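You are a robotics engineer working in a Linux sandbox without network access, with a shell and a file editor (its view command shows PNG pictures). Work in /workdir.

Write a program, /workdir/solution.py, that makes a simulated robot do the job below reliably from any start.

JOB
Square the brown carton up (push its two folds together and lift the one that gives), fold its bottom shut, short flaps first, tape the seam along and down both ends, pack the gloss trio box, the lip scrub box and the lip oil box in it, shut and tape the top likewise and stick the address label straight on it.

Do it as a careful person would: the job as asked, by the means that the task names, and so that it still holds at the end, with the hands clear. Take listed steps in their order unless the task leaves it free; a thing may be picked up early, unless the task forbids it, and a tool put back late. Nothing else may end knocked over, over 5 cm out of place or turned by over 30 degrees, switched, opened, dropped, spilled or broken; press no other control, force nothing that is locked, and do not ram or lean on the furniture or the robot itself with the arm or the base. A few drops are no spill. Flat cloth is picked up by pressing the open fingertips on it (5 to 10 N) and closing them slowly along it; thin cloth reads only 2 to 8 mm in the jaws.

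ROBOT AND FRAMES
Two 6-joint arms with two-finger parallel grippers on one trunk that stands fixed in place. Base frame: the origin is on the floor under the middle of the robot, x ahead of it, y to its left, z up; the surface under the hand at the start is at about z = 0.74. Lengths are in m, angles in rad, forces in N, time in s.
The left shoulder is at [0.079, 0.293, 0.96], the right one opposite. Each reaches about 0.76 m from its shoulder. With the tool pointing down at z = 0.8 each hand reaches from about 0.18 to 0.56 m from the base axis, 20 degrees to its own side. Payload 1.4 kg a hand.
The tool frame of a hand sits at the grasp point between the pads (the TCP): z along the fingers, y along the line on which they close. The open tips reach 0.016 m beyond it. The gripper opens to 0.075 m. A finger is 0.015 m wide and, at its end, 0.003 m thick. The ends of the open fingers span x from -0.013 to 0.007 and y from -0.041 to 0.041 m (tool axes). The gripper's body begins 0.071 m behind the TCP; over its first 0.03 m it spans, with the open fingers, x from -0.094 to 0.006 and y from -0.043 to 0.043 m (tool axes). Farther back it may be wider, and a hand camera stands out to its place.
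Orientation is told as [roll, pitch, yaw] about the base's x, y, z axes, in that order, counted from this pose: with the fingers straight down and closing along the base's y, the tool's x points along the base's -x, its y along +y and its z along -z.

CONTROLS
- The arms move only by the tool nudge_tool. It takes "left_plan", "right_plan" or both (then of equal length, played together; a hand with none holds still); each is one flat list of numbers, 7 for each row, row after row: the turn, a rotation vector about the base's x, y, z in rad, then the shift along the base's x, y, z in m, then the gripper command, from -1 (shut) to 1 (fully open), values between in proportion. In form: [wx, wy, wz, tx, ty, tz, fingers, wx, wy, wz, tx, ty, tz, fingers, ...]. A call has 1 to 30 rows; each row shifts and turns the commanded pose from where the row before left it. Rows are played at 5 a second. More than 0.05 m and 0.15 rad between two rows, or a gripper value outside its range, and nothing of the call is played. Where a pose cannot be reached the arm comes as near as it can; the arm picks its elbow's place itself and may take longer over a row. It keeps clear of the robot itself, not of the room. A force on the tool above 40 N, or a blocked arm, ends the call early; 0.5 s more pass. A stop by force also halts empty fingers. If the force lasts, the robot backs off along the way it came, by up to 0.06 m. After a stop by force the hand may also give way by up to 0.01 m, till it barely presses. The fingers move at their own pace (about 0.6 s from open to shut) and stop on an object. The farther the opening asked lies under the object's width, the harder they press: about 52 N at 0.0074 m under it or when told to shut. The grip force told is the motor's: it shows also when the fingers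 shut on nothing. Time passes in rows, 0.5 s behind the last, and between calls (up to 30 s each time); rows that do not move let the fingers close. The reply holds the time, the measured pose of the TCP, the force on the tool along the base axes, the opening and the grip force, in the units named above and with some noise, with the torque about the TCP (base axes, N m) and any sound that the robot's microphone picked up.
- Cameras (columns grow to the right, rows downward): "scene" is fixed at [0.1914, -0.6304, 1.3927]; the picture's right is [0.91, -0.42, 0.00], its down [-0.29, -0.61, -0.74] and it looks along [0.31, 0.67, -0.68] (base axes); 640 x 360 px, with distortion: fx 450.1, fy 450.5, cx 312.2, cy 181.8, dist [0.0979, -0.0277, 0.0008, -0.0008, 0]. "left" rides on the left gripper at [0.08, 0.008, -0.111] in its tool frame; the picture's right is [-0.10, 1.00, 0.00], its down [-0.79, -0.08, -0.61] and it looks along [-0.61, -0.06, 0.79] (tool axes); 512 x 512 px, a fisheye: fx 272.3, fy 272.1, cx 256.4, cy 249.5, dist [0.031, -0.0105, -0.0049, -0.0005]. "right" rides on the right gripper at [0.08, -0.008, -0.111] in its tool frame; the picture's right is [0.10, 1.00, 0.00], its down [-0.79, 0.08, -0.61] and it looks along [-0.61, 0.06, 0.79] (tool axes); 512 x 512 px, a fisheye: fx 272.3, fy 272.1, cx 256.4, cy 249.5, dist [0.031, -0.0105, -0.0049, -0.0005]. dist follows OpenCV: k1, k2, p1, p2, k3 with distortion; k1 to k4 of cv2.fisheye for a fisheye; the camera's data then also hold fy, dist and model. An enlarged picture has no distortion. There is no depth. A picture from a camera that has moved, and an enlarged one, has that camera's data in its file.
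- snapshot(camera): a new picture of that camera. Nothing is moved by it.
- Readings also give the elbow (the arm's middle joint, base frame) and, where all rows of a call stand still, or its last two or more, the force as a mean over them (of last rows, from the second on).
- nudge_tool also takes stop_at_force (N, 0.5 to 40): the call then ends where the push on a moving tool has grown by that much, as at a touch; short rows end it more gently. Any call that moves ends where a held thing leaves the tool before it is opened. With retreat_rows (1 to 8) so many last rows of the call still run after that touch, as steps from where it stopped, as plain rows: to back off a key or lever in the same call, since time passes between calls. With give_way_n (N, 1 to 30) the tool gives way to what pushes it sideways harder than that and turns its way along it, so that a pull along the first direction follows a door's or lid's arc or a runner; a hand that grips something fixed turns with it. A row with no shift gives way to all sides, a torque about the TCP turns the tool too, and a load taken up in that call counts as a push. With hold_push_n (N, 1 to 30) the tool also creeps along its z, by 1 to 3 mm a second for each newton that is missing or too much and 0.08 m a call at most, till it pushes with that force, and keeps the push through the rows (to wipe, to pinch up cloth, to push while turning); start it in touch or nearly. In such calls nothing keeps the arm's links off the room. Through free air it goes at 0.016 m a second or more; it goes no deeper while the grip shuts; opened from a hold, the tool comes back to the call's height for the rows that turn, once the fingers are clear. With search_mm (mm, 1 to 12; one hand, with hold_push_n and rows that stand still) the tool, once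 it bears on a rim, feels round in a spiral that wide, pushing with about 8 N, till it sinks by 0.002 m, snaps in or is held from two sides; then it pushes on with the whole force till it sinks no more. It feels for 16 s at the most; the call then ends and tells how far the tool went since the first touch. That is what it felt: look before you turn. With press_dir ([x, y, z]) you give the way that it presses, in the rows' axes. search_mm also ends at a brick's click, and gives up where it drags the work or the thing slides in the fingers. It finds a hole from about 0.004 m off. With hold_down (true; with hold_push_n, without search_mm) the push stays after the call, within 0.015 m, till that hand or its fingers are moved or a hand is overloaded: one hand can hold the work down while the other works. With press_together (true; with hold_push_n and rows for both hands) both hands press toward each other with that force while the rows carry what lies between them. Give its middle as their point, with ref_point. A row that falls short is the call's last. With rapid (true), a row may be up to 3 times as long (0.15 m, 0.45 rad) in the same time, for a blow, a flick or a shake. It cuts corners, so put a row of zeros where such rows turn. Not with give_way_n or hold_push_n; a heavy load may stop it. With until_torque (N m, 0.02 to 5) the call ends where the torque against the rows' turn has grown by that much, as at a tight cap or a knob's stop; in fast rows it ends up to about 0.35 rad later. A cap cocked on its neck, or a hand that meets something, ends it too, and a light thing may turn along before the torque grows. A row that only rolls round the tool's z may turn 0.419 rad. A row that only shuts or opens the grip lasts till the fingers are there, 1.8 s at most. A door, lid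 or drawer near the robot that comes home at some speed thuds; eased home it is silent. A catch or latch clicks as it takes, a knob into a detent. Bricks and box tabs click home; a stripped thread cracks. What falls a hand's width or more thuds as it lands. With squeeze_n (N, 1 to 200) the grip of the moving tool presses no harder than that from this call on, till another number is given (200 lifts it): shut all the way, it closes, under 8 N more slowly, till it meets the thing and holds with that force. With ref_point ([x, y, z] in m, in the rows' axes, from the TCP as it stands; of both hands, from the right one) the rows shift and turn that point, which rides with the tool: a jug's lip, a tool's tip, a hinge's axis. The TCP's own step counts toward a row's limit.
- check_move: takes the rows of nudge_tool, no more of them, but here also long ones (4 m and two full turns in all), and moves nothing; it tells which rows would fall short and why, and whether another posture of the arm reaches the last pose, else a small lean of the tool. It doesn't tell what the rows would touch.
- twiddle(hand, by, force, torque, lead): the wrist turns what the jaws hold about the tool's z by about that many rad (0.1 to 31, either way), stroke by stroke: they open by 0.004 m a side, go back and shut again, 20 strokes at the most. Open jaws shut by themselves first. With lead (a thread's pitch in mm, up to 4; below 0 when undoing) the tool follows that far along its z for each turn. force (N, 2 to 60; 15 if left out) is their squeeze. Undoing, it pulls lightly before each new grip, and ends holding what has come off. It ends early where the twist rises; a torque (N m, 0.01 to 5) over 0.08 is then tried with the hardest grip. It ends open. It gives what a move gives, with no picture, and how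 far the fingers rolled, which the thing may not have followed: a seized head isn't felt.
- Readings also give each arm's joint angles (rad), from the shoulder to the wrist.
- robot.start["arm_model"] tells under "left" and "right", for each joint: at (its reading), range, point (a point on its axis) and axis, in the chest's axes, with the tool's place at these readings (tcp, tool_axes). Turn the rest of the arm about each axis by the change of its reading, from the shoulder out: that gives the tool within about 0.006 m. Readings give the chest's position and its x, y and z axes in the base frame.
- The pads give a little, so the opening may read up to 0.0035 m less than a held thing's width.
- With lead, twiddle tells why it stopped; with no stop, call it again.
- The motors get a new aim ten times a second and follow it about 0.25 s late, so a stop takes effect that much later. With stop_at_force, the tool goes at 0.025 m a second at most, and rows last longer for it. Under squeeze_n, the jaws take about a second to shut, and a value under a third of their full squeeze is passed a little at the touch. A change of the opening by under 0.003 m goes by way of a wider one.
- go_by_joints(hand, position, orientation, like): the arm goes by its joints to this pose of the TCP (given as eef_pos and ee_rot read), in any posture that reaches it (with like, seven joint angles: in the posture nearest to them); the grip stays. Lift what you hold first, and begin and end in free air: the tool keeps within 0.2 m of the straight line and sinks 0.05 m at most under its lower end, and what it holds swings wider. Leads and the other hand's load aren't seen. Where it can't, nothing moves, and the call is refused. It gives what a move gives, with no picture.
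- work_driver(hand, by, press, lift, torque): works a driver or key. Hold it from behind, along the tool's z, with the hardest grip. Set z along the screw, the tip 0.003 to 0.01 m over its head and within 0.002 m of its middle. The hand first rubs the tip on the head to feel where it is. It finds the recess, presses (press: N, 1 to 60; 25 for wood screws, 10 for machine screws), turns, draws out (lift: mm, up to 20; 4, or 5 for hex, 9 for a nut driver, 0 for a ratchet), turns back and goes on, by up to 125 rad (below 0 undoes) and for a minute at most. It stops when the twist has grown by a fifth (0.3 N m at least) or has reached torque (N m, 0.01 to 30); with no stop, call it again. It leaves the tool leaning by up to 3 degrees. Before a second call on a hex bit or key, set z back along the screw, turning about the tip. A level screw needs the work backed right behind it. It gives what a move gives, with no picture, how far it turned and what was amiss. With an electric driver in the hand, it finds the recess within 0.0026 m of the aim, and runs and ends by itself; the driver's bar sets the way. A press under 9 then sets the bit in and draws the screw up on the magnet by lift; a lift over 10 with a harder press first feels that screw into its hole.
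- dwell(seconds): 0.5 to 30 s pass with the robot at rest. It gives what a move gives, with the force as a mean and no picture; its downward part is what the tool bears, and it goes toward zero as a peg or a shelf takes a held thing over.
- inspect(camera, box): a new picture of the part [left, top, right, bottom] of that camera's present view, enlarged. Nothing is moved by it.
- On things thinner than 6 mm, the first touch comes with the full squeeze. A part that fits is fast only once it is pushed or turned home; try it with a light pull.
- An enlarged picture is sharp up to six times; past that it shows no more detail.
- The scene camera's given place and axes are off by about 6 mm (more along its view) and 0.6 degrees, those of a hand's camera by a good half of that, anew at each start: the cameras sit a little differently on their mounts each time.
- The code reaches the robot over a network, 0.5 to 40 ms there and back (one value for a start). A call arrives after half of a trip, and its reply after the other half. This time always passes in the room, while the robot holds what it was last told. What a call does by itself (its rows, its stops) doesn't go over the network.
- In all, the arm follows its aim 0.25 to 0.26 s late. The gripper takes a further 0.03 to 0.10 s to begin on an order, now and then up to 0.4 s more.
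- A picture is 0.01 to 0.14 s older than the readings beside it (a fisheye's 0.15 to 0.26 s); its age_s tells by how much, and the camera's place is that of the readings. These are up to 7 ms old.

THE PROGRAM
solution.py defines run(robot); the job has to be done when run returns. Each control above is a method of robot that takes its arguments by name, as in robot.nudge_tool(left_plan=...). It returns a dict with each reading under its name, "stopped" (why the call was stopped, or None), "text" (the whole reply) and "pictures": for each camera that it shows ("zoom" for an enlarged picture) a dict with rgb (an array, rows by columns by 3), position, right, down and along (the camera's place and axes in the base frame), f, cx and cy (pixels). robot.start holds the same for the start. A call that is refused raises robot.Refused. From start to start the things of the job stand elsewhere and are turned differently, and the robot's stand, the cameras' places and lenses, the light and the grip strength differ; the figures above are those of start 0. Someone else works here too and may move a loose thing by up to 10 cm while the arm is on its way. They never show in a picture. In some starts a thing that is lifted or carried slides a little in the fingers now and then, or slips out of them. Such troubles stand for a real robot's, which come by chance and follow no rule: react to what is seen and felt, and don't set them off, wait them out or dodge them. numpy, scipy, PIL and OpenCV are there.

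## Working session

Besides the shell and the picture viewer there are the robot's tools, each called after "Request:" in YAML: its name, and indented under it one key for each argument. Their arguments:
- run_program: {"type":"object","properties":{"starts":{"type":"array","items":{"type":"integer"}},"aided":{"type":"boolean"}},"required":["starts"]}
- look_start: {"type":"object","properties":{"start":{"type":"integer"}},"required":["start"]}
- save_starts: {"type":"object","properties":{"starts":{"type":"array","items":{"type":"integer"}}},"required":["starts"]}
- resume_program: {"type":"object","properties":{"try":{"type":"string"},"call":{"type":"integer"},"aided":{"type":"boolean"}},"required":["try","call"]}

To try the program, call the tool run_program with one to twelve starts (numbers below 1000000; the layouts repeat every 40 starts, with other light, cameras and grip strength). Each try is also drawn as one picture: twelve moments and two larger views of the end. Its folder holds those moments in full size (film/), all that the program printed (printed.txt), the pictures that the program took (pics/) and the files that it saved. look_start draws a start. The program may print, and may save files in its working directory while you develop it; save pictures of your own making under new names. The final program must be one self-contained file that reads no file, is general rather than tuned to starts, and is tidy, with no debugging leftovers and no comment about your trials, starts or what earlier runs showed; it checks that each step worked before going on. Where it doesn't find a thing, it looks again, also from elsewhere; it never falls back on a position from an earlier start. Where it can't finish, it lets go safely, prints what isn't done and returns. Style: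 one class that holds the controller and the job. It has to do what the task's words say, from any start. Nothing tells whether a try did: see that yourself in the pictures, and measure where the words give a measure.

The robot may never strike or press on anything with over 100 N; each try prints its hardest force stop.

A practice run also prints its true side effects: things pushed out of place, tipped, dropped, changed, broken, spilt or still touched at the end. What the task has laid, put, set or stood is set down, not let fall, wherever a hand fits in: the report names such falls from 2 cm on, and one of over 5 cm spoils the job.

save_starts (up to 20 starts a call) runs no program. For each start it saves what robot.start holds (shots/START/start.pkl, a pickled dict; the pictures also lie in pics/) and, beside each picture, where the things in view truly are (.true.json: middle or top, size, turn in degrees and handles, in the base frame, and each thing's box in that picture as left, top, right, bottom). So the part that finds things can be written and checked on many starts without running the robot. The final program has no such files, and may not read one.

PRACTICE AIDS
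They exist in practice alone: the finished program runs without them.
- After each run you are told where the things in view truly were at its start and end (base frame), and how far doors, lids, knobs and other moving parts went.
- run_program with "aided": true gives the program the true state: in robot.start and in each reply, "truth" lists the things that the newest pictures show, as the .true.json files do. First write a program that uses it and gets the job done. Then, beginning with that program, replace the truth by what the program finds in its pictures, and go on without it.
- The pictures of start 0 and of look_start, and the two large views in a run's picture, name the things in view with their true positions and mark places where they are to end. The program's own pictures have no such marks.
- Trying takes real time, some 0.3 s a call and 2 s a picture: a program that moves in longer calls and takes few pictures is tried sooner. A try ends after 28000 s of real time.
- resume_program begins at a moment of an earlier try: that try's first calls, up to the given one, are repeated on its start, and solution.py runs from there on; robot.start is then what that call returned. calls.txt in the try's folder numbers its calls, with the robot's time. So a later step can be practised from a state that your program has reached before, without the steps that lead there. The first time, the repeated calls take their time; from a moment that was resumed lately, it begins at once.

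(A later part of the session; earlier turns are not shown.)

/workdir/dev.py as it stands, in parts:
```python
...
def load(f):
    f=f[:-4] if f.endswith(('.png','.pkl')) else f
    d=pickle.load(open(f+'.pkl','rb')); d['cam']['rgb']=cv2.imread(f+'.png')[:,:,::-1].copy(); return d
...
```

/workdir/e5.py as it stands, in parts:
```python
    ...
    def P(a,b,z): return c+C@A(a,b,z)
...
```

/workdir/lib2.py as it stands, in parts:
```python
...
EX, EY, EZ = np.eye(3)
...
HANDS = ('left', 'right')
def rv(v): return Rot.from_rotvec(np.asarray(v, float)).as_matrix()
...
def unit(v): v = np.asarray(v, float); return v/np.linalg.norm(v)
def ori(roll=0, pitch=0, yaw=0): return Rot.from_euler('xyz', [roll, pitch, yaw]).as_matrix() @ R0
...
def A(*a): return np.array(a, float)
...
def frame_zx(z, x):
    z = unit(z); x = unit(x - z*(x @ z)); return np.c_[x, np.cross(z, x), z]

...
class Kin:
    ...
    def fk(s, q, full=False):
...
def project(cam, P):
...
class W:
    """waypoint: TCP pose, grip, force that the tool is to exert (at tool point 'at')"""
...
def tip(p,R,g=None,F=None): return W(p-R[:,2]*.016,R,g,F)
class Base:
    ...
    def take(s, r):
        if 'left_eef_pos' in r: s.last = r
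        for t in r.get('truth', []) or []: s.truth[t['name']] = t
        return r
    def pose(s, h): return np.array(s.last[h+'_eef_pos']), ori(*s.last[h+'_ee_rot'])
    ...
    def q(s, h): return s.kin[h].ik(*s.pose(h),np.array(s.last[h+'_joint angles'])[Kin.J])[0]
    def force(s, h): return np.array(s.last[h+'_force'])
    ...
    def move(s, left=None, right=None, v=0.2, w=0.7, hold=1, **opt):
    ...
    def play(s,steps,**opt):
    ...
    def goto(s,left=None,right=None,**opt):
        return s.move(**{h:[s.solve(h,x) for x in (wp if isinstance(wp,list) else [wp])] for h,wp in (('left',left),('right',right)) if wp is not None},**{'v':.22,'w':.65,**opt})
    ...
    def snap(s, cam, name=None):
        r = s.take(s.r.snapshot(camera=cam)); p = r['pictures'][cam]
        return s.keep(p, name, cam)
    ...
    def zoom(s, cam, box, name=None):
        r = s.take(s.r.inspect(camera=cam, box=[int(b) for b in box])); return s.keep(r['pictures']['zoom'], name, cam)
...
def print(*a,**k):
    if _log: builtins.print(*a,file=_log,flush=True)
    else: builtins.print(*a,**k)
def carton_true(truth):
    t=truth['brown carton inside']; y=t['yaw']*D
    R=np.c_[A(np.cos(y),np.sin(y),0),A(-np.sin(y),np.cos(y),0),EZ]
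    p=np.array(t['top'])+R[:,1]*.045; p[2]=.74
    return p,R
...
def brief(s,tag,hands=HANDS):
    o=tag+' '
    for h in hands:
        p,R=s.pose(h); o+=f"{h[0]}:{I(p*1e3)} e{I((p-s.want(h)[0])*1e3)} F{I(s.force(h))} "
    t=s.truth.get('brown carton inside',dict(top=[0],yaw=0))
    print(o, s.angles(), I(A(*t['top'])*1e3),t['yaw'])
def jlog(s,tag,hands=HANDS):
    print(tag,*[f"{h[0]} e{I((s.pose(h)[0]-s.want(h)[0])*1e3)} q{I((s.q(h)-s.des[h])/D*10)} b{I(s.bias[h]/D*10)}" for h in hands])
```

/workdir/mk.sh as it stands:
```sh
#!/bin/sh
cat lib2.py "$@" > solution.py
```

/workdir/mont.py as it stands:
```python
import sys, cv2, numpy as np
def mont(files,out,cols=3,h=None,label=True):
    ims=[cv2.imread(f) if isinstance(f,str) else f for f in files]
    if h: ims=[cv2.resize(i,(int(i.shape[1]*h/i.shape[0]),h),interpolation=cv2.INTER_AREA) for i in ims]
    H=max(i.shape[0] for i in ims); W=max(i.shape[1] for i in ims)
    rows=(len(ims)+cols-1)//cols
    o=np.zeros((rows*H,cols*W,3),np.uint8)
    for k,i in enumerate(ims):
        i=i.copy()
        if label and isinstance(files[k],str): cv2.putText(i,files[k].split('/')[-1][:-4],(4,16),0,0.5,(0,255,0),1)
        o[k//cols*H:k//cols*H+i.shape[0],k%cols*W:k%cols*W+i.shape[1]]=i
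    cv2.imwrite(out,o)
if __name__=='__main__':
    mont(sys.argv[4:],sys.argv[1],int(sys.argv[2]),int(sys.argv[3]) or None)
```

Request:
run_program:
  starts: [0]
  aided: true

```text
start 0: the program ran to its end; ended at 22 s after 12 calls; force stops 0; side effects: parcel back is still touched; picture: runs/014_start0/film.png
truly, at the start (base frame, m): brown carton middle [0.449, -0.05, 0.742], turned -96.0 degrees; gloss trio box middle [0.356, 0.224, 0.753], turned 102.0 degrees; brown carton inside top [0.404, -0.046, 0.823], turned -96.0 degrees; lip scrub box middle [0.492, 0.42, 0.76], turned 102.0 degrees; lip oil box middle [0.598, 0.069, 0.756], turned -23.0 degrees; address label middle [0.602, 0.258, 0.815], turned -55.0 degrees; brown carton left bottom flap middle [0.365, -0.012, 0.748], turned to 0.0 degrees (shut 90.0, open 0.0); brown carton front bottom flap middle [0.358, -0.042, 0.742], turned to 0.0 degrees (shut 90.0, open 0.0); brown carton back bottom flap middle [0.342, -0.201, 0.751], turned to 0.0 degrees (shut 90.0, open 0.0); brown carton left wall middle [0.452, -0.02, 0.748], turned to 2.0 degrees (shut 90.0, open 0.0); brown carton right bottom flap middle [0.343, -0.231, 0.745], turned to -0.0 degrees (shut 90.0, open 0.0); brown carton back wall middle [0.433, -0.21, 0.751], turned to 178.0 degrees (shut 90.0, open 0.0); brown carton right wall middle [0.43, -0.24, 0.745], turned to 2.0 degrees (shut 90.0, open 0.0); brown carton left top flap middle [0.539, -0.029, 0.748], turned to 0.0 degrees (shut 90.0, open 0.0); label feeder middle [0.623, 0.273, 0.777], turned -55.0 degrees; brown carton front top flap middle [0.54, -0.059, 0.742], turned to 0.0 degrees (shut 90.0, open 0.0)
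truly, at the end (base frame, m): brown carton middle [0.45, -0.051, 0.742], turned -95.0 degrees; gloss trio box middle [0.356, 0.224, 0.753], turned 102.0 degrees; brown carton inside top [0.406, -0.047, 0.823], turned -95.0 degrees; lip scrub box middle [0.492, 0.42, 0.76], turned 102.0 degrees; lip oil box middle [0.598, 0.069, 0.756], turned -23.0 degrees; address label middle [0.602, 0.258, 0.815], turned -55.0 degrees; brown carton left wall middle [0.453, -0.021, 0.748], turned to 2.0 degrees (shut 90.0, open 0.0); brown carton right bottom flap middle [0.347, -0.233, 0.744], turned to -0.0 degrees (shut 90.0, open 0.0); brown carton back bottom flap middle [0.346, -0.203, 0.752], turned to -1.2 degrees (shut 90.0, open 0.0); brown carton front bottom flap middle [0.359, -0.044, 0.742], turned to 0.1 degrees (shut 90.0, open 0.0); brown carton back wall middle [0.437, -0.21, 0.751], turned to 178.0 degrees (shut 90.0, open 0.0); brown carton front top flap middle [0.541, -0.059, 0.742], turned to 0.0 degrees (shut 90.0, open 0.0); brown carton left bottom flap middle [0.366, -0.014, 0.748], turned to 0.0 degrees (shut 90.0, open 0.0); brown carton left top flap middle [0.54, -0.028, 0.748], turned to 0.0 degrees (shut 90.0, open 0.0); brown carton right wall middle [0.434, -0.241, 0.745], turned to 2.0 degrees (shut 90.0, open 0.0); brown carton back top flap middle [0.528, -0.218, 0.751], turned to 0.0 degrees (shut 90.0, open 0.0)
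truly, parts that move: brown carton left bottom flap turns from 90 (shut) to 0 (open) degrees: 0 at the start, 0 to 0 on the way, 0 at the end; brown carton front bottom flap turns from 90 (shut) to 0 (open) degrees: 0 at the start, 0 to 0.1 on the way, 0.1 at the end; brown carton back bottom flap turns from 90 (shut) to 0 (open) degrees: 0 at the start, -1.2 to 0 on the way, -1.2 at the end; brown carton left wall turns from 90 (shut) to 0 (open) degrees: 2 at the start, 2 to 2 on the way, 2 at the end; brown carton right bottom flap turns from 90 (shut) to 0 (open) degrees: -0 at the start, -0 to -0 on the way, -0 at the end; brown carton back wall turns from 90 (shut) to 0 (open) degrees: 178 at the start, 178 to 178 on the way, 178 at the end; brown carton right wall turns from 90 (shut) to 0 (open) degrees: 2 at the start, 2 to 2 on the way, 2 at the end; brown carton left top flap turns from 90 (shut) to 0 (open) degrees: 0 at the start, 0 to 0 on the way, 0 at the end
```

```bash
cd /workdir; R=$(ls -d runs/* | tail -1); cat $R/log.txt; ls $R
```

```text
[-0.0442 -0.4203 -0.9063] [ 0.2574 -0.0271 -0.9659]
UNREACHABLE left [ 0.4421 -0.1136  0.8145] [39. 79. 19. 67. 69. 36.] 0.005140487100829513
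goto l e1,-3,7 q2,-30,46,-30,0,2 b0,0,0,0,0,0 r e-2,-1,-1 q0,0,3,1,0,4 b0,0,0,0,0,0
settle l e-2,3,-1 q-2,-12,28,-7,-3,2 b-2,30,-46,30,0,0 r e4,3,2 q0,-1,-5,-4,1,0 b0,0,-3,0,0,-4
settle l e-4,2,-2 q2,-15,33,-9,4,5 b1,42,-74,37,3,0 r e-6,-5,-3 q1,-2,11,2,3,0 b0,0,2,4,0,-4
settle l e-1,3,0 q-2,-16,32,-12,-2,-6 b-1,57,-107,46,-1,-5 r e3,3,-2 q0,10,-3,-11,-4,-2 b0,2,-9,2,-3,-4
down l:438,-108,766 e-3,5,-1 F-3,4,9 r:266,-236,754 e-9,-3,-2 F-5,3,12  rw=2 404,-46,823 -96.0
push l:439,-108,766 e-3,5,-1 F-2,2,8 r:269,-237,754 e-26,-1,-1 F-13,3,18  rw=2 404,-46,823 -96.0
lift 15 l:440,-108,766 e-1,5,-1 F-3,2,8 r:313,-226,782 e16,10,6 F-1,1,-4  bbf=-1 rw=2 406,-47,823 -95.0
lift 30 l:440,-108,766 e-1,5,-1 F-2,3,8 r:322,-228,801 e17,9,5 F-1,0,-3  bbf=-1 rw=2 406,-47,823 -95.0
lift 45 l:440,-108,766 e-1,5,-1 F-2,2,8 r:336,-229,819 e18,9,7 F0,1,-4  bbf=-1 rw=2 406,-47,823 -95.0
away l:440,-109,766 e-1,4,-1 F-2,2,9 r:266,-231,796 e2,1,1 F4,1,-1  bbf=-1 rw=2 406,-47,823 -95.0
wait l:440,-109,766 e-1,4,-1 F-2,1,8 r:266,-231,796 e2,1,1 F3,1,-2  bbf=-1 rw=2 406,-47,823 -95.0
01_right.pkl
01_right.png
calls.txt
film
film.png
log.txt
pics
printed.txt
solution.py
```

```bash
cd /workdir; cat > e6.py <<'E'
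def run(robot):
    s=Base(robot)
    s.goto(left=W(A(.45,.05,.86),ori(0,-.3,0),-1),right=W(A(.3,-.25,.82),ori(0,0,0),-1))
    q0={h:s.des[h].copy() for h in HANDS}; out=[]
    seq=list(np.arange(0,3,.4))+list(np.arange(3,-3,-.4))+list(np.arange(-3,2,.4))+[2,2,2,0,0,-1,-1.5,3,3,-3,-3]
    for a in seq:
        s.play([{h:(q0[h]+a*D,np.zeros(6),np.zeros(3),-1) for h in HANDS}])
        out.append([a]+[x for h in HANDS for x in (s.q(h)-q0[h])/D]+[x for h in HANDS for x in s.kin[h].fk(s.q(h),True)[2].T@np.r_[s.force(h),s.last[h+'_moment']]])
    np.save('o.npy',out)
E
./mk.sh e6.py
```

```text
(no output)
```

Request:
run_program:
  starts: [0]
  aided: true

```text
start 0: the program ran to its end; ended at 38 s after 48 calls; force stops 0; side effects: none; picture: runs/015_start0/film.png
truly, at the start (base frame, m): brown carton middle [0.449, -0.05, 0.742], turned -96.0 degrees; gloss trio box middle [0.356, 0.224, 0.753], turned 102.0 degrees; brown carton inside top [0.404, -0.046, 0.823], turned -96.0 degrees; lip scrub box middle [0.492, 0.42, 0.76], turned 102.0 degrees; lip oil box middle [0.598, 0.069, 0.756], turned -23.0 degrees; address label middle [0.602, 0.258, 0.815], turned -55.0 degrees; brown carton left bottom flap middle [0.365, -0.012, 0.748], turned to 0.0 degrees (shut 90.0, open 0.0); brown carton front bottom flap middle [0.358, -0.042, 0.742], turned to 0.0 degrees (shut 90.0, open 0.0); brown carton back bottom flap middle [0.342, -0.201, 0.751], turned to 0.0 degrees (shut 90.0, open 0.0); brown carton left wall middle [0.452, -0.02, 0.748], turned to 2.0 degrees (shut 90.0, open 0.0); brown carton right bottom flap middle [0.343, -0.231, 0.745], turned to -0.0 degrees (shut 90.0, open 0.0); brown carton back wall middle [0.433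, -0.21, 0.751], turned to 178.0 degrees (shut 90.0, open 0.0); brown carton right wall middle [0.43, -0.24, 0.745], turned to 2.0 degrees (shut 90.0, open 0.0); brown carton left top flap middle [0.539, -0.029, 0.748], turned to 0.0 degrees (shut 90.0, open 0.0); label feeder middle [0.623, 0.273, 0.777], turned -55.0 degrees; brown carton front top flap middle [0.54, -0.059, 0.742], turned to 0.0 degrees (shut 90.0, open 0.0)
truly, at the end (base frame, m): brown carton middle [0.449, -0.05, 0.742], turned -96.0 degrees; gloss trio box middle [0.356, 0.224, 0.753], turned 102.0 degrees; brown carton inside top [0.404, -0.046, 0.823], turned -96.0 degrees; lip scrub box middle [0.492, 0.42, 0.76], turned 102.0 degrees; lip oil box middle [0.598, 0.069, 0.756], turned -23.0 degrees; address label middle [0.602, 0.258, 0.815], turned -55.0 degrees; brown carton right bottom flap middle [0.343, -0.231, 0.745], turned to -0.0 degrees (shut 90.0, open 0.0); brown carton back bottom flap middle [0.342, -0.201, 0.751], turned to 0.0 degrees (shut 90.0, open 0.0); brown carton right wall middle [0.43, -0.24, 0.745], turned to 2.0 degrees (shut 90.0, open 0.0); brown carton back wall middle [0.433, -0.21, 0.751], turned to 178.0 degrees (shut 90.0, open 0.0); brown carton left wall middle [0.452, -0.02, 0.748], turned to 2.0 degrees (shut 90.0, open 0.0); brown carton left top flap middle [0.539, -0.029, 0.748], turned to 0.0 degrees (shut 90.0, open 0.0); brown carton left bottom flap middle [0.365, -0.012, 0.748], turned to 0.0 degrees (shut 90.0, open 0.0); brown carton front top flap middle [0.54, -0.059, 0.742], turned to 0.0 degrees (shut 90.0, open 0.0); brown carton front bottom flap middle [0.358, -0.042, 0.742], turned to 0.0 degrees (shut 90.0, open 0.0); brown carton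 right top flap middle [0.517, -0.248, 0.745], turned to -0.0 degrees (shut 90.0, open 0.0)
truly, parts that move: brown carton left bottom flap turns from 90 (shut) to 0 (open) degrees: 0 at the start, 0 to 0 on the way, 0 at the end; brown carton front bottom flap turns from 90 (shut) to 0 (open) degrees: 0 at the start, 0 to 0 on the way, 0 at the end; brown carton back bottom flap turns from 90 (shut) to 0 (open) degrees: 0 at the start, 0 to 0 on the way, 0 at the end; brown carton left wall turns from 90 (shut) to 0 (open) degrees: 2 at the start, 2 to 2 on the way, 2 at the end; brown carton right bottom flap turns from 90 (shut) to 0 (open) degrees: -0 at the start, -0 to -0 on the way, -0 at the end; brown carton back wall turns from 90 (shut) to 0 (open) degrees: 178 at the start, 178 to 178 on the way, 178 at the end; brown carton right wall turns from 90 (shut) to 0 (open) degrees: 2 at the start, 2 to 2 on the way, 2 at the end; brown carton left top flap turns from 90 (shut) to 0 (open) degrees: 0 at the start, 0 to 0 on the way, 0 at the end
```

```bash
cd /workdir; R=$(ls -d runs/* | tail -1); cat $R/log.txt; python3 - <<E
import numpy as np
o=np.load('$R/o.npy')
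try:
    import matplotlib; matplotlib.use('Agg'); import matplotlib.pyplot as P
    f,a=P.subplots(2,6,figsize=(15,5))
    for i in range(12): a.flat[i].plot(o[:,0],o[:,1+i],'.-',lw=.6); a.flat[i].grid()
    f.tight_layout(); f.savefig('v/p.png',dpi=80)
except Exception as e:
    print(e)
    import cv2
    im=np.full((480,1440,3),255,np.uint8)
    for i in range(12):
        x0,y0=120+240*(i%6),120+240*(i//6)
        for g in range(-3,4):
            cv2.line(im,(x0+g*35,y0-105),(x0+g*35,y0+105),(215,)*3); cv2.line(im,(x0-105,y0+g*35),(x0+105,y0+g*35),(215,)*3)
        pts=np.c_[x0+o[:,0]*35,y0-o[:,1+i]*35].astype(int)
        for j in range(len(pts)-1):
            c=(200,0,0) if j<len(pts)-11 else (0,0,220)
            cv2.line(im,tuple(pts[j]),tuple(pts[j+1]),c); cv2.circle(im,tuple(pts[j+1]),2,c,-1)
    cv2.imwrite('v/p.png',im)
E
```

```text
No module named 'matplotlib'
```

View /workdir/v/p.png

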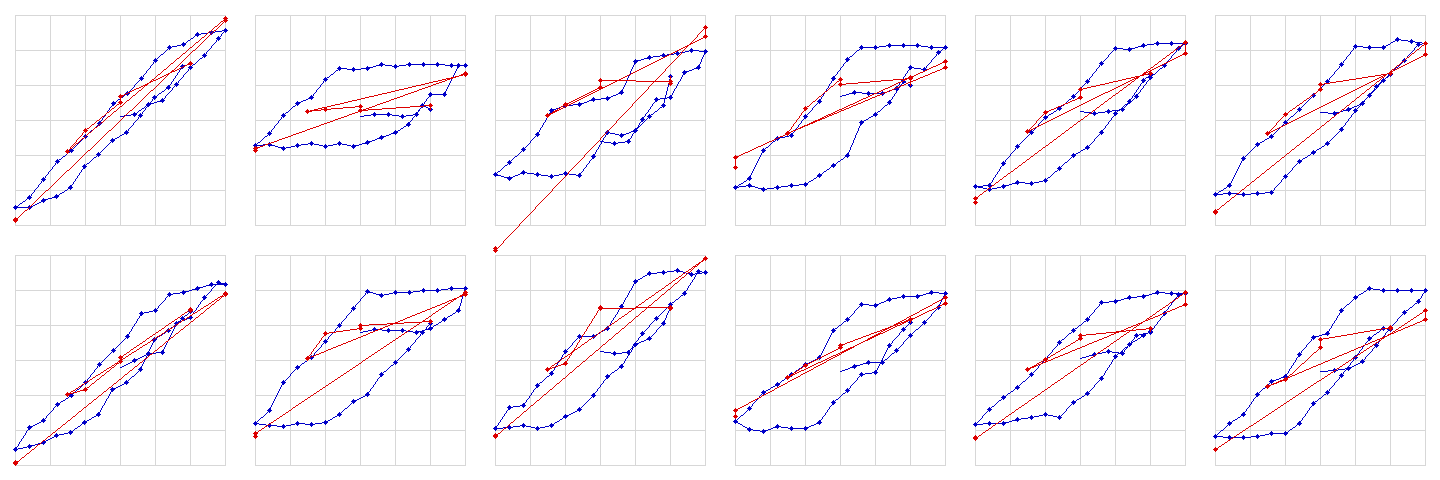

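```bash
cd /workdir
sed -i 's/^FRIC=.*/FRIC=A(.45,1.25,.9,1.0,.85,.85)*D/' lib2.py
cat > e5.py <<'E'
def run(robot):
    s=Base(robot)
    c,C=carton_true(s.truth); u,w=C[:,0],C[:,1]
    def P(a,b,z): return c+C@A(a,b,z)
    RL=rv(w*-35*D)@frame_zx(-EZ,-w)
    def RR(a): return rv(u*a*D)@frame_zx(-EZ,u)
    s.goto(left=tip(P(.065,0.0,.06),RL,-1),right=tip(P(.18,-.145,.05),RR(30),-1)); jlog(s,'goto')
    s.move(left=tip(P(.065,0.0,.012),RL,F=-6*EZ),right=tip(P(.18,-.137,.004),RR(30)),v=.05); brief(s,'down')
    s.move(right=tip(P(.18,-.128,.005),RR(30),F=2*w),v=.02); brief(s,'push')
    for a in (15,30,45,60,75,90):
        s.move(right=tip(P(.18,-.05-.074*np.cos(a*D),.005+.074*np.sin(a*D)),RR(30),F=1*w),v=.04); brief(s,f'lift {a}')
    s.snap('right')
    s.move(right=tip(P(.18,-.16,.08),RR(30)),v=.04); brief(s,'away')
    s.take(robot.dwell(seconds=5)); brief(s,'wait')
E
./mk.sh e5.py
```

```text
(no output)
```

Request:
run_program:
  starts: [0]
  aided: true

```text
start 0: the program ran to its end; ended at 24 s after 12 calls; force stops 0; side effects: parcel back is still touched; picture: runs/016_start0/film.png
truly, at the start (base frame, m): brown carton middle [0.449, -0.05, 0.742], turned -96.0 degrees; gloss trio box middle [0.356, 0.224, 0.753], turned 102.0 degrees; brown carton inside top [0.404, -0.046, 0.823], turned -96.0 degrees; lip scrub box middle [0.492, 0.42, 0.76], turned 102.0 degrees; lip oil box middle [0.598, 0.069, 0.756], turned -23.0 degrees; address label middle [0.602, 0.258, 0.815], turned -55.0 degrees; brown carton left bottom flap middle [0.365, -0.012, 0.748], turned to 0.0 degrees (shut 90.0, open 0.0); brown carton front bottom flap middle [0.358, -0.042, 0.742], turned to 0.0 degrees (shut 90.0, open 0.0); brown carton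 back bottom flap middle [0.342, -0.201, 0.751], turned to 0.0 degrees (shut 90.0, open 0.0); brown carton left wall middle [0.452, -0.02, 0.748], turned to 2.0 degrees (shut 90.0, open 0.0); brown carton right bottom flap middle [0.343, -0.231, 0.745], turned to -0.0 degrees (shut 90.0, open 0.0); brown carton back wall middle [0.433, -0.21, 0.751], turned to 178.0 degrees (shut 90.0, open 0.0); brown carton right wall middle [0.43, -0.24, 0.745], turned to 2.0 degrees (shut 90.0, open 0.0); brown carton left top flap middle [0.539, -0.029, 0.748], turned to 0.0 degrees (shut 90.0, open 0.0); label feeder middle [0.623, 0.273, 0.777], turned -55.0 degrees; brown carton front top flap middle [0.54, -0.059, 0.742], turned to 0.0 degrees (shut 90.0, open 0.0)
truly, at the end (base frame, m): brown carton middle [0.451, -0.053, 0.742], turned -95.0 degrees; gloss trio box middle [0.356, 0.224, 0.753], turned 102.0 degrees; brown carton inside top [0.406, -0.05, 0.823], turned -95.0 degrees; lip scrub box middle [0.492, 0.42, 0.76], turned 102.0 degrees; lip oil box middle [0.598, 0.069, 0.756], turned -23.0 degrees; address label middle [0.602, 0.258, 0.815], turned -55.0 degrees; brown carton left wall middle [0.453, -0.023, 0.748], turned to 2.0 degrees (shut 90.0, open 0.0); brown carton front bottom flap middle [0.36, -0.046, 0.742], turned to 0.0 degrees (shut 90.0, open 0.0); brown carton left bottom flap middle [0.366, -0.016, 0.748], turned to 0.0 degrees (shut 90.0, open 0.0); brown carton front top flap middle [0.542, -0.06, 0.742], turned to 0.1 degrees (shut 90.0, open 0.0); brown carton back bottom flap middle [0.347, -0.205, 0.752], turned to -0.6 degrees (shut 90.0, open 0.0); brown carton back wall middle [0.438, -0.213, 0.751], turned to 178.0 degrees (shut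 90.0, open 0.0); brown carton left top flap middle [0.54, -0.03, 0.748], turned to 0.0 degrees (shut 90.0, open 0.0); brown carton right bottom flap middle [0.349, -0.236, 0.744], turned to -0.1 degrees (shut 90.0, open 0.0); brown carton right wall middle [0.436, -0.243, 0.745], turned to 2.0 degrees (shut 90.0, open 0.0); brown carton back top flap middle [0.529, -0.22, 0.751], turned to 0.0 degrees (shut 90.0, open 0.0)
truly, parts that move: brown carton left bottom flap turns from 90 (shut) to 0 (open) degrees: 0 at the start, 0 to 0 on the way, 0 at the end; brown carton front bottom flap turns from 90 (shut) to 0 (open) degrees: 0 at the start, 0 to 0 on the way, 0 at the end; brown carton back bottom flap turns from 90 (shut) to 0 (open) degrees: 0 at the start, -0.6 to 0.4 on the way, -0.6 at the end; brown carton left wall turns from 90 (shut) to 0 (open) degrees: 2 at the start, 2 to 2 on the way, 2 at the end; brown carton right bottom flap turns from 90 (shut) to 0 (open) degrees: -0 at the start, -0.1 to -0 on the way, -0.1 at the end; brown carton back wall turns from 90 (shut) to 0 (open) degrees: 178 at the start, 178 to 178 on the way, 178 at the end; brown carton right wall turns from 90 (shut) to 0 (open) degrees: 2 at the start, 2 to 2 on the way, 2 at the end; brown carton left top flap turns from 90 (shut) to 0 (open) degrees: 0 at the start, 0 to 0 on the way, 0 at the end
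```

```bash
cd /workdir; R=$(ls -d runs/* | tail -1); cat $R/log.txt
```

```text
goto l e-3,1,1 q2,-5,8,2,1,-1 b0,0,0,0,0,0 r e-2,0,-1 q2,0,1,4,-1,3 b0,0,0,0,0,0
down l:432,-99,764 e-10,8,-1 F2,1,10 r:281,-218,755 e-5,-3,-3 F-1,2,4  rw=2 404,-46,823 -96.0
push l:434,-100,764 e-9,6,-1 F2,2,9 r:294,-219,758 e-1,-3,-1 F-6,-2,4  rw=2 406,-48,823 -95.0
lift 15 l:435,-101,764 e-8,5,-1 F2,1,9 r:308,-211,780 e7,5,2 F-1,2,-4  bbf=-1 rw=2 406,-49,823 -95.0
lift 30 l:435,-101,764 e-8,5,-1 F3,2,9 r:312,-215,798 e4,2,2 F0,1,-4  bbf=-1 rw=2 406,-49,823 -95.0
lift 45 l:435,-101,764 e-8,5,-1 F1,1,8 r:324,-217,815 e4,1,3 F-1,1,-4  bbf=-1 rw=2 406,-49,823 -95.0
lift 60 l:435,-101,764 e-8,5,-1 F1,2,9 r:339,-219,825 e4,0,2 F-1,1,-4  bbf=-1 rw=2 406,-49,823 -95.0
lift 75 l:435,-101,764 e-8,5,-1 F2,1,9 r:357,-222,831 e4,0,1 F-4,-1,0  bbf=-1 rw=2 406,-49,823 -95.0
lift 90 l:435,-101,764 e-8,5,-1 F1,2,10 r:377,-222,834 e4,2,2 F-4,-2,0  bbf=-1 rw=2 406,-49,823 -95.0
away l:435,-101,764 e-8,5,-1 F1,1,10 r:263,-212,834 e0,1,0 F3,2,-2  bbf=-1 rw=2 406,-49,823 -95.0
wait l:435,-101,764 e-8,5,-1 F1,2,10 r:262,-212,833 e-1,0,0 F3,1,-1  bbf=-1 rw=2 406,-50,823 -95.0
```

```bash
cd /workdir; cat >> lib2.py <<'E'
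def tipzoom(s,h,half=70,name=None):
    x=247 if h=='left' else 265
    return s.zoom(h,[x-half,300-half,x+half,300+half],name)
E
python3 - <<'E'
from lib2 import *
import pickle
d=pickle.load(open('runs/016_start0/01_right.pkl','rb'))
l=d['last'];p=np.array(l['right_eef_pos']);R=ori(*l['right_ee_rot'])
print(project(d['cam'],p+R[:,2]*.016))
E
cat > e5.py <<'E'
def run(robot):
    s=Base(robot)
    c,C=carton_true(s.truth); u,w=C[:,0],C[:,1]
    def P(a,b,z): return c+C@A(a,b,z)
    RL=rv(w*-35*D)@frame_zx(-EZ,-w)
    def RR(a): return rv(u*a*D)@frame_zx(-EZ,u)
    s.goto(left=tip(P(.085,-0.02,.06),RL,-1),right=tip(P(.16,-.145,.05),RR(30),-1)); jlog(s,'goto')
    s.move(left=tip(P(.085,-0.02,.012),RL,F=-8*EZ),right=tip(P(.16,-.137,.004),RR(30)),v=.05); brief(s,'down')
    for z in (4,8,12,16,20,26):
        s.move(right=tip(P(.16,-.128,z/1e3),RR(30),F=2*w),v=.02); tipzoom(s,'right'); brief(s,f'z {z}'); print(s.truth['brown carton back bottom flap']['now'],s.truth['brown carton back bottom flap']['centre'])
E
./mk.sh e5.py
```

```text
[255.2799 223.6098]
```

Request:
run_program:
  starts: [0]
  aided: true

```text
start 0: the program ran to its end; ended at 12 s after 14 calls; force stops 0; side effects: parcel back is still touched; picture: runs/017_start0/film.png
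truly, at the start (base frame, m): brown carton middle [0.449, -0.05, 0.742], turned -96.0 degrees; gloss trio box middle [0.356, 0.224, 0.753], turned 102.0 degrees; brown carton inside top [0.404, -0.046, 0.823], turned -96.0 degrees; lip scrub box middle [0.492, 0.42, 0.76], turned 102.0 degrees; lip oil box middle [0.598, 0.069, 0.756], turned -23.0 degrees; address label middle [0.602, 0.258, 0.815], turned -55.0 degrees; brown carton left bottom flap middle [0.365, -0.012, 0.748], turned to 0.0 degrees (shut 90.0, open 0.0); brown carton front bottom flap middle [0.358, -0.042, 0.742], turned to 0.0 degrees (shut 90.0, open 0.0); brown carton back bottom flap middle [0.342, -0.201, 0.751], turned to 0.0 degrees (shut 90.0, open 0.0); brown carton left wall middle [0.452, -0.02, 0.748], turned to 2.0 degrees (shut 90.0, open 0.0); brown carton right bottom flap middle [0.343, -0.231, 0.745], turned to -0.0 degrees (shut 90.0, open 0.0); brown carton back wall middle [0.433, -0.21, 0.751], turned to 178.0 degrees (shut 90.0, open 0.0); brown carton right wall middle [0.43, -0.24, 0.745], turned to 2.0 degrees (shut 90.0, open 0.0); brown carton left top flap middle [0.539, -0.029, 0.748], turned to 0.0 degrees (shut 90.0, open 0.0); label feeder middle [0.623, 0.273, 0.777], turned -55.0 degrees; brown carton front top flap middle [0.54, -0.059, 0.742], turned to 0.0 degrees (shut 90.0, open 0.0)
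truly, at the end (base frame, m): brown carton middle [0.45, -0.052, 0.742], turned -95.0 degrees; gloss trio box middle [0.356, 0.224, 0.753], turned 102.0 degrees; brown carton inside top [0.405, -0.048, 0.823], turned -95.0 degrees; lip scrub box middle [0.492, 0.42, 0.76], turned 102.0 degrees; lip oil box middle [0.598, 0.069, 0.756], turned -23.0 degrees; address label middle [0.602, 0.258, 0.815], turned -55.0 degrees; brown carton back bottom flap middle [0.345, -0.204, 0.752], turned to -0.6 degrees (shut 90.0, open 0.0); brown carton right bottom flap middle [0.346, -0.234, 0.744], turned to -0.0 degrees (shut 90.0, open 0.0); brown carton front bottom flap middle [0.359, -0.044, 0.742], turned to 0.1 degrees (shut 90.0, open 0.0); brown carton left wall middle [0.453, -0.022, 0.748], turned to 2.0 degrees (shut 90.0, open 0.0); brown carton back wall middle [0.436, -0.211, 0.751], turned to 178.0 degrees (shut 90.0, open 0.0); brown carton left bottom flap middle [0.365, -0.015, 0.748], turned to 0.0 degrees (shut 90.0, open 0.0); brown carton right wall middle [0.434, -0.242, 0.744], turned to 2.0 degrees (shut 90.0, open 0.0); brown carton front top flap middle [0.541, -0.06, 0.742], turned to 0.0 degrees (shut 90.0, open 0.0); brown carton left top flap middle [0.54, -0.03, 0.748], turned to 0.0 degrees (shut 90.0, open 0.0); brown carton back top flap middle [0.527, -0.219, 0.751], turned to 0.0 degrees (shut 90.0, open 0.0)
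truly, parts that move: brown carton left bottom flap turns from 90 (shut) to 0 (open) degrees: 0 at the start, 0 to 0 on the way, 0 at the end; brown carton front bottom flap turns from 90 (shut) to 0 (open) degrees: 0 at the start, 0 to 0.1 on the way, 0.1 at the end; brown carton back bottom flap turns from 90 (shut) to 0 (open) degrees: 0 at the start, -5.8 to 0.4 on the way, -0.6 at the end; brown carton left wall turns from 90 (shut) to 0 (open) degrees: 2 at the start, 2 to 2 on the way, 2 at the end; brown carton right bottom flap turns from 90 (shut) to 0 (open) degrees: -0 at the start, -0.1 to -0 on the way, -0 at the end; brown carton back wall turns from 90 (shut) to 0 (open) degrees: 178 at the start, 178 to 178 on the way, 178 at the end; brown carton right wall turns from 90 (shut) to 0 (open) degrees: 2 at the start, 2 to 2 on the way, 2 at the end; brown carton left top flap turns from 90 (shut) to 0 (open) degrees: 0 at the start, 0 to 0 on the way, 0 at the end
```

```bash
cd /workdir; R=$(ls -d runs/* | tail -1); cat $R/log.txt; python3 mont.py v/m.png 3 340 $R/0*.png
```

```text
goto l e-3,1,1 q2,-5,5,5,3,-3 b0,0,0,0,0,0 r e-3,-2,-1 q-1,-2,1,7,-3,3 b0,0,0,0,0,0
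down l:408,-113,764 e-13,11,-1 F0,2,12 r:282,-198,755 e-5,-4,-3 F-1,2,4  rw=2 404,-46,823 -96.0
z 4 l:409,-114,764 e-12,10,-1 F0,3,12 r:295,-198,756 e-2,-3,-1 F-6,-2,5  rw=2 405,-48,823 -95.0
0.4 [0.345, -0.203, 0.751]
z 8 l:409,-114,764 e-12,10,-1 F1,3,12 r:296,-198,760 e-1,-2,-1 F-2,-1,-4  bbf=-2 rw=2 405,-48,823 -95.0
-2.0 [0.345, -0.203, 0.753]
z 12 l:409,-115,764 e-12,9,-1 F1,2,12 r:296,-198,764 e-1,-2,-2 F-2,1,-6  bbf=-4 rw=2 405,-48,823 -95.0
-4.3 [0.345, -0.203, 0.754]
z 16 l:409,-115,764 e-12,9,-1 F0,2,11 r:295,-198,768 e-2,-2,-1 F-2,0,-5  bbf=-6 rw=2 405,-48,823 -95.0
-5.8 [0.345, -0.203, 0.755]
z 20 l:410,-115,764 e-11,9,-1 F0,3,12 r:303,-191,776 e6,4,2 F0,1,-4  bbf=-1 rw=2 405,-48,823 -95.0
-0.6 [0.345, -0.203, 0.752]
z 26 l:410,-115,764 e-11,9,-1 F-1,2,11 r:304,-190,783 e7,6,3 F-2,0,-4  bbf=-1 rw=2 405,-48,823 -95.0
-0.6 [0.345, -0.204, 0.752]
```

View /workdir/v/m.png

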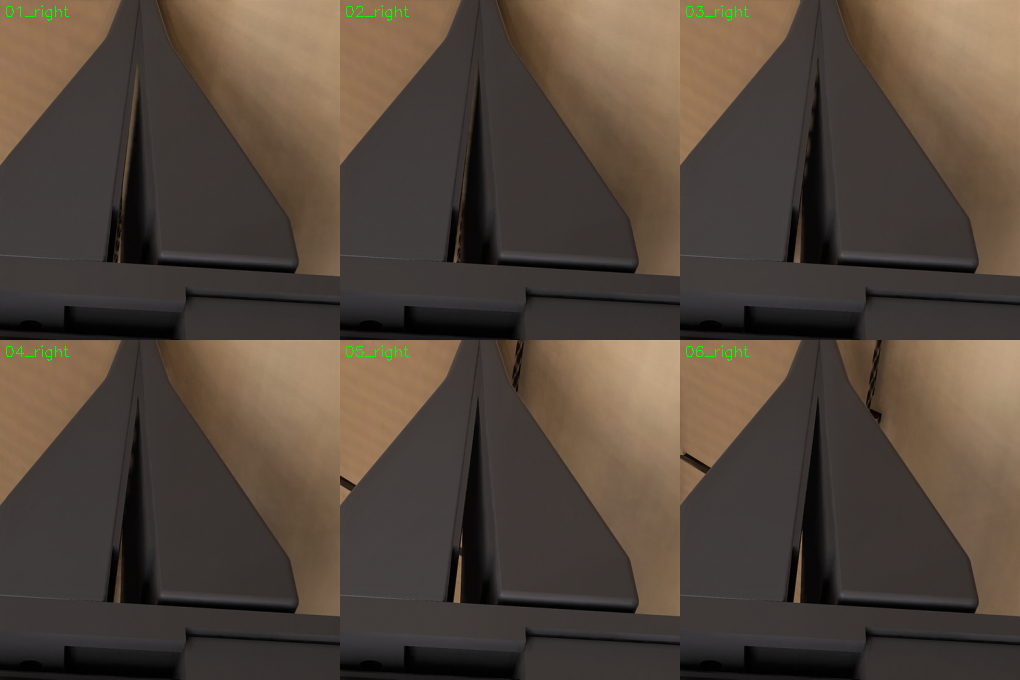

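```bash
cd /workdir; sed -i 's/x=247 if h==.left. else 265/x=256/; s/300-half/215-half/; s/300+half/215+half/' lib2.py
cat > e5.py <<'E'
def run(robot):
    s=Base(robot)
    c,C=carton_true(s.truth); u,w=C[:,0],C[:,1]
    def P(a,b,z): return c+C@A(a,b,z)
    RL=rv(w*-35*D)@frame_zx(-EZ,-w)
    def RR(a): return rv(u*a*D)@frame_zx(-EZ,u)
    s.goto(left=tip(P(.085,-0.01,.06),RL,-1),right=tip(P(.15,-.145,.05),RR(40),-1)); jlog(s,'goto')
    s.move(left=tip(P(.085,-0.01,.012),RL,F=-12*EZ),right=tip(P(.15,-.135,.005),RR(40)),v=.05); brief(s,'down')
    s.move(right=tip(P(.15,-.126,.005),RR(40),F=5*w),v=.02); brief(s,'push')
    for a in (6,12,20,30,45,60):
        s.move(right=tip(P(.15,-.047-.08*np.cos(a*D),.005+.08*np.sin(a*D)),RR(40),F=5*w*(a<25)+1.5*(EZ*np.cos(a*D)+w*np.sin(a*D))),v=.02); brief(s,f'a {a}')
        if a in (12,30,60): tipzoom(s,'right',120)
    s.move(right=tip(P(.15,-.15,.06),RR(40)),v=.04); brief(s,'away')
    s.take(robot.dwell(seconds=5)); brief(s,'wait')
E
./mk.sh e5.py
```

```text
(no output)
```

Request:
run_program:
  starts: [0]
  aided: true

```text
start 0: the program ran to its end; ended at 24 s after 14 calls; force stops 0; side effects: parcel back is still touched; picture: runs/018_start0/film.png
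truly, at the start (base frame, m): brown carton middle [0.449, -0.05, 0.742], turned -96.0 degrees; gloss trio box middle [0.356, 0.224, 0.753], turned 102.0 degrees; brown carton inside top [0.404, -0.046, 0.823], turned -96.0 degrees; lip scrub box middle [0.492, 0.42, 0.76], turned 102.0 degrees; lip oil box middle [0.598, 0.069, 0.756], turned -23.0 degrees; address label middle [0.602, 0.258, 0.815], turned -55.0 degrees; brown carton left bottom flap middle [0.365, -0.012, 0.748], turned to 0.0 degrees (shut 90.0, open 0.0); brown carton front bottom flap middle [0.358, -0.042, 0.742], turned to 0.0 degrees (shut 90.0, open 0.0); brown carton back bottom flap middle [0.342, -0.201, 0.751], turned to 0.0 degrees (shut 90.0, open 0.0); brown carton left wall middle [0.452, -0.02, 0.748], turned to 2.0 degrees (shut 90.0, open 0.0); brown carton right bottom flap middle [0.343, -0.231, 0.745], turned to -0.0 degrees (shut 90.0, open 0.0); brown carton back wall middle [0.433, -0.21, 0.751], turned to 178.0 degrees (shut 90.0, open 0.0); brown carton right wall middle [0.43, -0.24, 0.745], turned to 2.0 degrees (shut 90.0, open 0.0); brown carton left top flap middle [0.539, -0.029, 0.748], turned to 0.0 degrees (shut 90.0, open 0.0); label feeder middle [0.623, 0.273, 0.777], turned -55.0 degrees; brown carton front top flap middle [0.54, -0.059, 0.742], turned to 0.0 degrees (shut 90.0, open 0.0)
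truly, at the end (base frame, m): brown carton middle [0.452, -0.053, 0.742], turned -94.0 degrees; gloss trio box middle [0.356, 0.224, 0.753], turned 102.0 degrees; brown carton inside top [0.407, -0.05, 0.823], turned -94.0 degrees; lip scrub box middle [0.492, 0.42, 0.76], turned 102.0 degrees; lip oil box middle [0.598, 0.069, 0.756], turned -23.0 degrees; address label middle [0.602, 0.258, 0.815], turned -55.0 degrees; brown carton front bottom flap middle [0.36, -0.047, 0.742], turned to 0.1 degrees (shut 90.0, open 0.0); brown carton left wall middle [0.454, -0.023, 0.748], turned to 2.0 degrees (shut 90.0, open 0.0); brown carton back bottom flap middle [0.35, -0.206, 0.754], turned to -3.6 degrees (shut 90.0, open 0.0); brown carton back wall middle [0.441, -0.212, 0.751], turned to 178.0 degrees (shut 90.0, open 0.0); brown carton left bottom flap middle [0.366, -0.017, 0.748], turned to 0.0 degrees (shut 90.0, open 0.0); brown carton right bottom flap middle [0.351, -0.236, 0.744], turned to -0.0 degrees (shut 90.0, open 0.0); brown carton front top flap middle [0.543, -0.059, 0.742], turned to 0.1 degrees (shut 90.0, open 0.0); brown carton right wall middle [0.439, -0.243, 0.744], turned to 2.0 degrees (shut 90.0, open 0.0); brown carton left top flap middle [0.541, -0.029, 0.748], turned to 0.0 degrees (shut 90.0, open 0.0); brown carton back top flap middle [0.532, -0.219, 0.751], turned to 0.0 degrees (shut 90.0, open 0.0)
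truly, parts that move: brown carton left bottom flap turns from 90 (shut) to 0 (open) degrees: 0 at the start, 0 to 0 on the way, 0 at the end; brown carton front bottom flap turns from 90 (shut) to 0 (open) degrees: 0 at the start, 0 to 0.1 on the way, 0.1 at the end; brown carton back bottom flap turns from 90 (shut) to 0 (open) degrees: 0 at the start, -19.4 to 0.4 on the way, -3.6 at the end; brown carton left wall turns from 90 (shut) to 0 (open) degrees: 2 at the start, 2 to 2 on the way, 2 at the end; brown carton right bottom flap turns from 90 (shut) to 0 (open) degrees: -0 at the start, -0.1 to -0 on the way, -0 at the end; brown carton back wall turns from 90 (shut) to 0 (open) degrees: 178 at the start, 178 to 178 on the way, 178 at the end; brown carton right wall turns from 90 (shut) to 0 (open) degrees: 2 at the start, 2 to 2 on the way, 2 at the end; brown carton left top flap turns from 90 (shut) to 0 (open) degrees: 0 at the start, 0 to 0 on the way, 0 at the end
```

```bash
cd /workdir; R=$(ls -d runs/* | tail -1); cat $R/log.txt; python3 mont.py v/m.png 3 340 $R/0*.png
```

```text
goto l e-4,1,0 q2,-8,12,2,3,-1 b0,0,0,0,0,0 r e-2,-3,-3 q-1,2,5,-1,-4,2 b0,0,0,0,0,0
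down l:416,-112,763 e-15,13,-2 F-2,4,16 r:285,-187,755 e-4,-3,-2 F-2,-1,4  rw=2 404,-46,823 -96.0
push l:418,-114,763 e-13,12,-2 F-2,4,16 r:296,-190,756 e-2,-4,-1 F-8,-1,4  rw=2 406,-48,823 -95.0
a 6 l:418,-114,763 e-12,11,-2 F0,4,16 r:296,-190,765 e0,-5,-1 F-4,0,-5  bbf=-5 rw=2 406,-48,823 -94.0
a 12 l:419,-114,763 e-12,11,-2 F-1,4,16 r:299,-191,773 e1,-5,-1 F-4,0,-7  bbf=-11 rw=2 407,-49,823 -94.0
a 20 l:419,-114,763 e-12,11,-2 F-2,3,16 r:302,-191,785 e1,-5,0 F-3,-1,-9  bbf=-19 rw=2 407,-49,823 -94.0
a 30 l:420,-115,763 e-11,10,-2 F-2,4,16 r:312,-183,802 e5,4,4 F0,1,-4  bbf=-4 rw=2 407,-50,823 -94.0
a 45 l:420,-115,763 e-11,10,-2 F-1,4,15 r:326,-187,820 e6,1,6 F-1,1,-4  bbf=-4 rw=2 407,-50,823 -94.0
a 60 l:420,-115,763 e-11,10,-2 F-2,4,15 r:343,-189,833 e7,1,7 F-1,1,-4  bbf=-4 rw=2 407,-50,823 -94.0
away l:420,-115,763 e-11,10,-2 F-1,5,15 r:273,-184,813 e-1,-1,1 F3,2,-3  bbf=-4 rw=2 407,-50,823 -94.0
wait l:420,-115,763 e-11,10,-2 F-1,4,16 r:272,-185,813 e-1,-2,1 F3,2,-3  bbf=-4 rw=2 407,-50,823 -94.0
```

View /workdir/v/m.png

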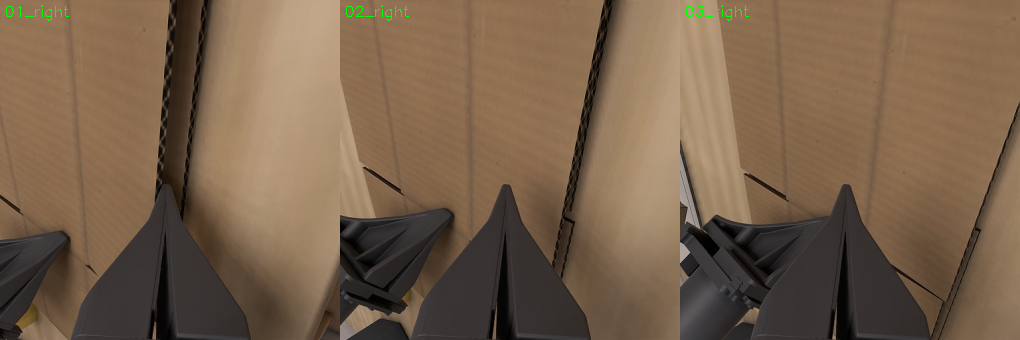

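```bash
cd /workdir
cat > e7.py <<'E'
def run(robot):
    s=Base(robot)
    c,C=carton_true(s.truth); u,w=C[:,0],C[:,1]
    def P(a,b,z): return c+C@A(a,b,z)
    def RL(a): return rv(w*-a*D)@frame_zx(-EZ,-w)
    def RR(a): return rv(w*a*D)@frame_zx(-EZ,-w)
    s.goto(left=tip(P(-.125,0,.05),RL(20),-1),right=tip(P(.285,0,.05),RR(0),-1))
    s.move(left=tip(P(-.119,0,.0),RL(20)),right=tip(P(.282,0,.001),RR(0)),v=.05); brief(s,'down')
    for F,z,a,b in ((8,0,20,0),(15,0,20,0),(15,.03,22,-3),(15,.06,25,-8),(25,.06,25,-8),(30,.06,25,-8),(30,.06,20,-8),(30,.06,16,-8),(30,.06,12,-8),(30,.06,20,-4),(30,.06,20,0)):
        d=unit(u+EZ*z/.38)
        r=s.move(left=tip(P(-.113,0,0),RL(a),F=F*d-2*EZ),right=tip(P(-.11+np.sqrt(.383**2-z*z),0,z),RR(b),F=-F*d),v=.03,w=.15,hold=2)
        brief(s,f'push {F} {z} {a} {b} {np.arcsin(s.pose("left")[1][:,2]@u)/D:.1f} {-np.arcsin(s.pose("right")[1][:,2]@u)/D:.1f} [{s.truth["brown carton right wall"]["now"]}]')
        if r['stopped'] or s.truth['brown carton right wall']['now']>15: break
    tipzoom(s,'right',100); tipzoom(s,'left',100)
E
./mk.sh e7.py
```

```text
(no output)
```

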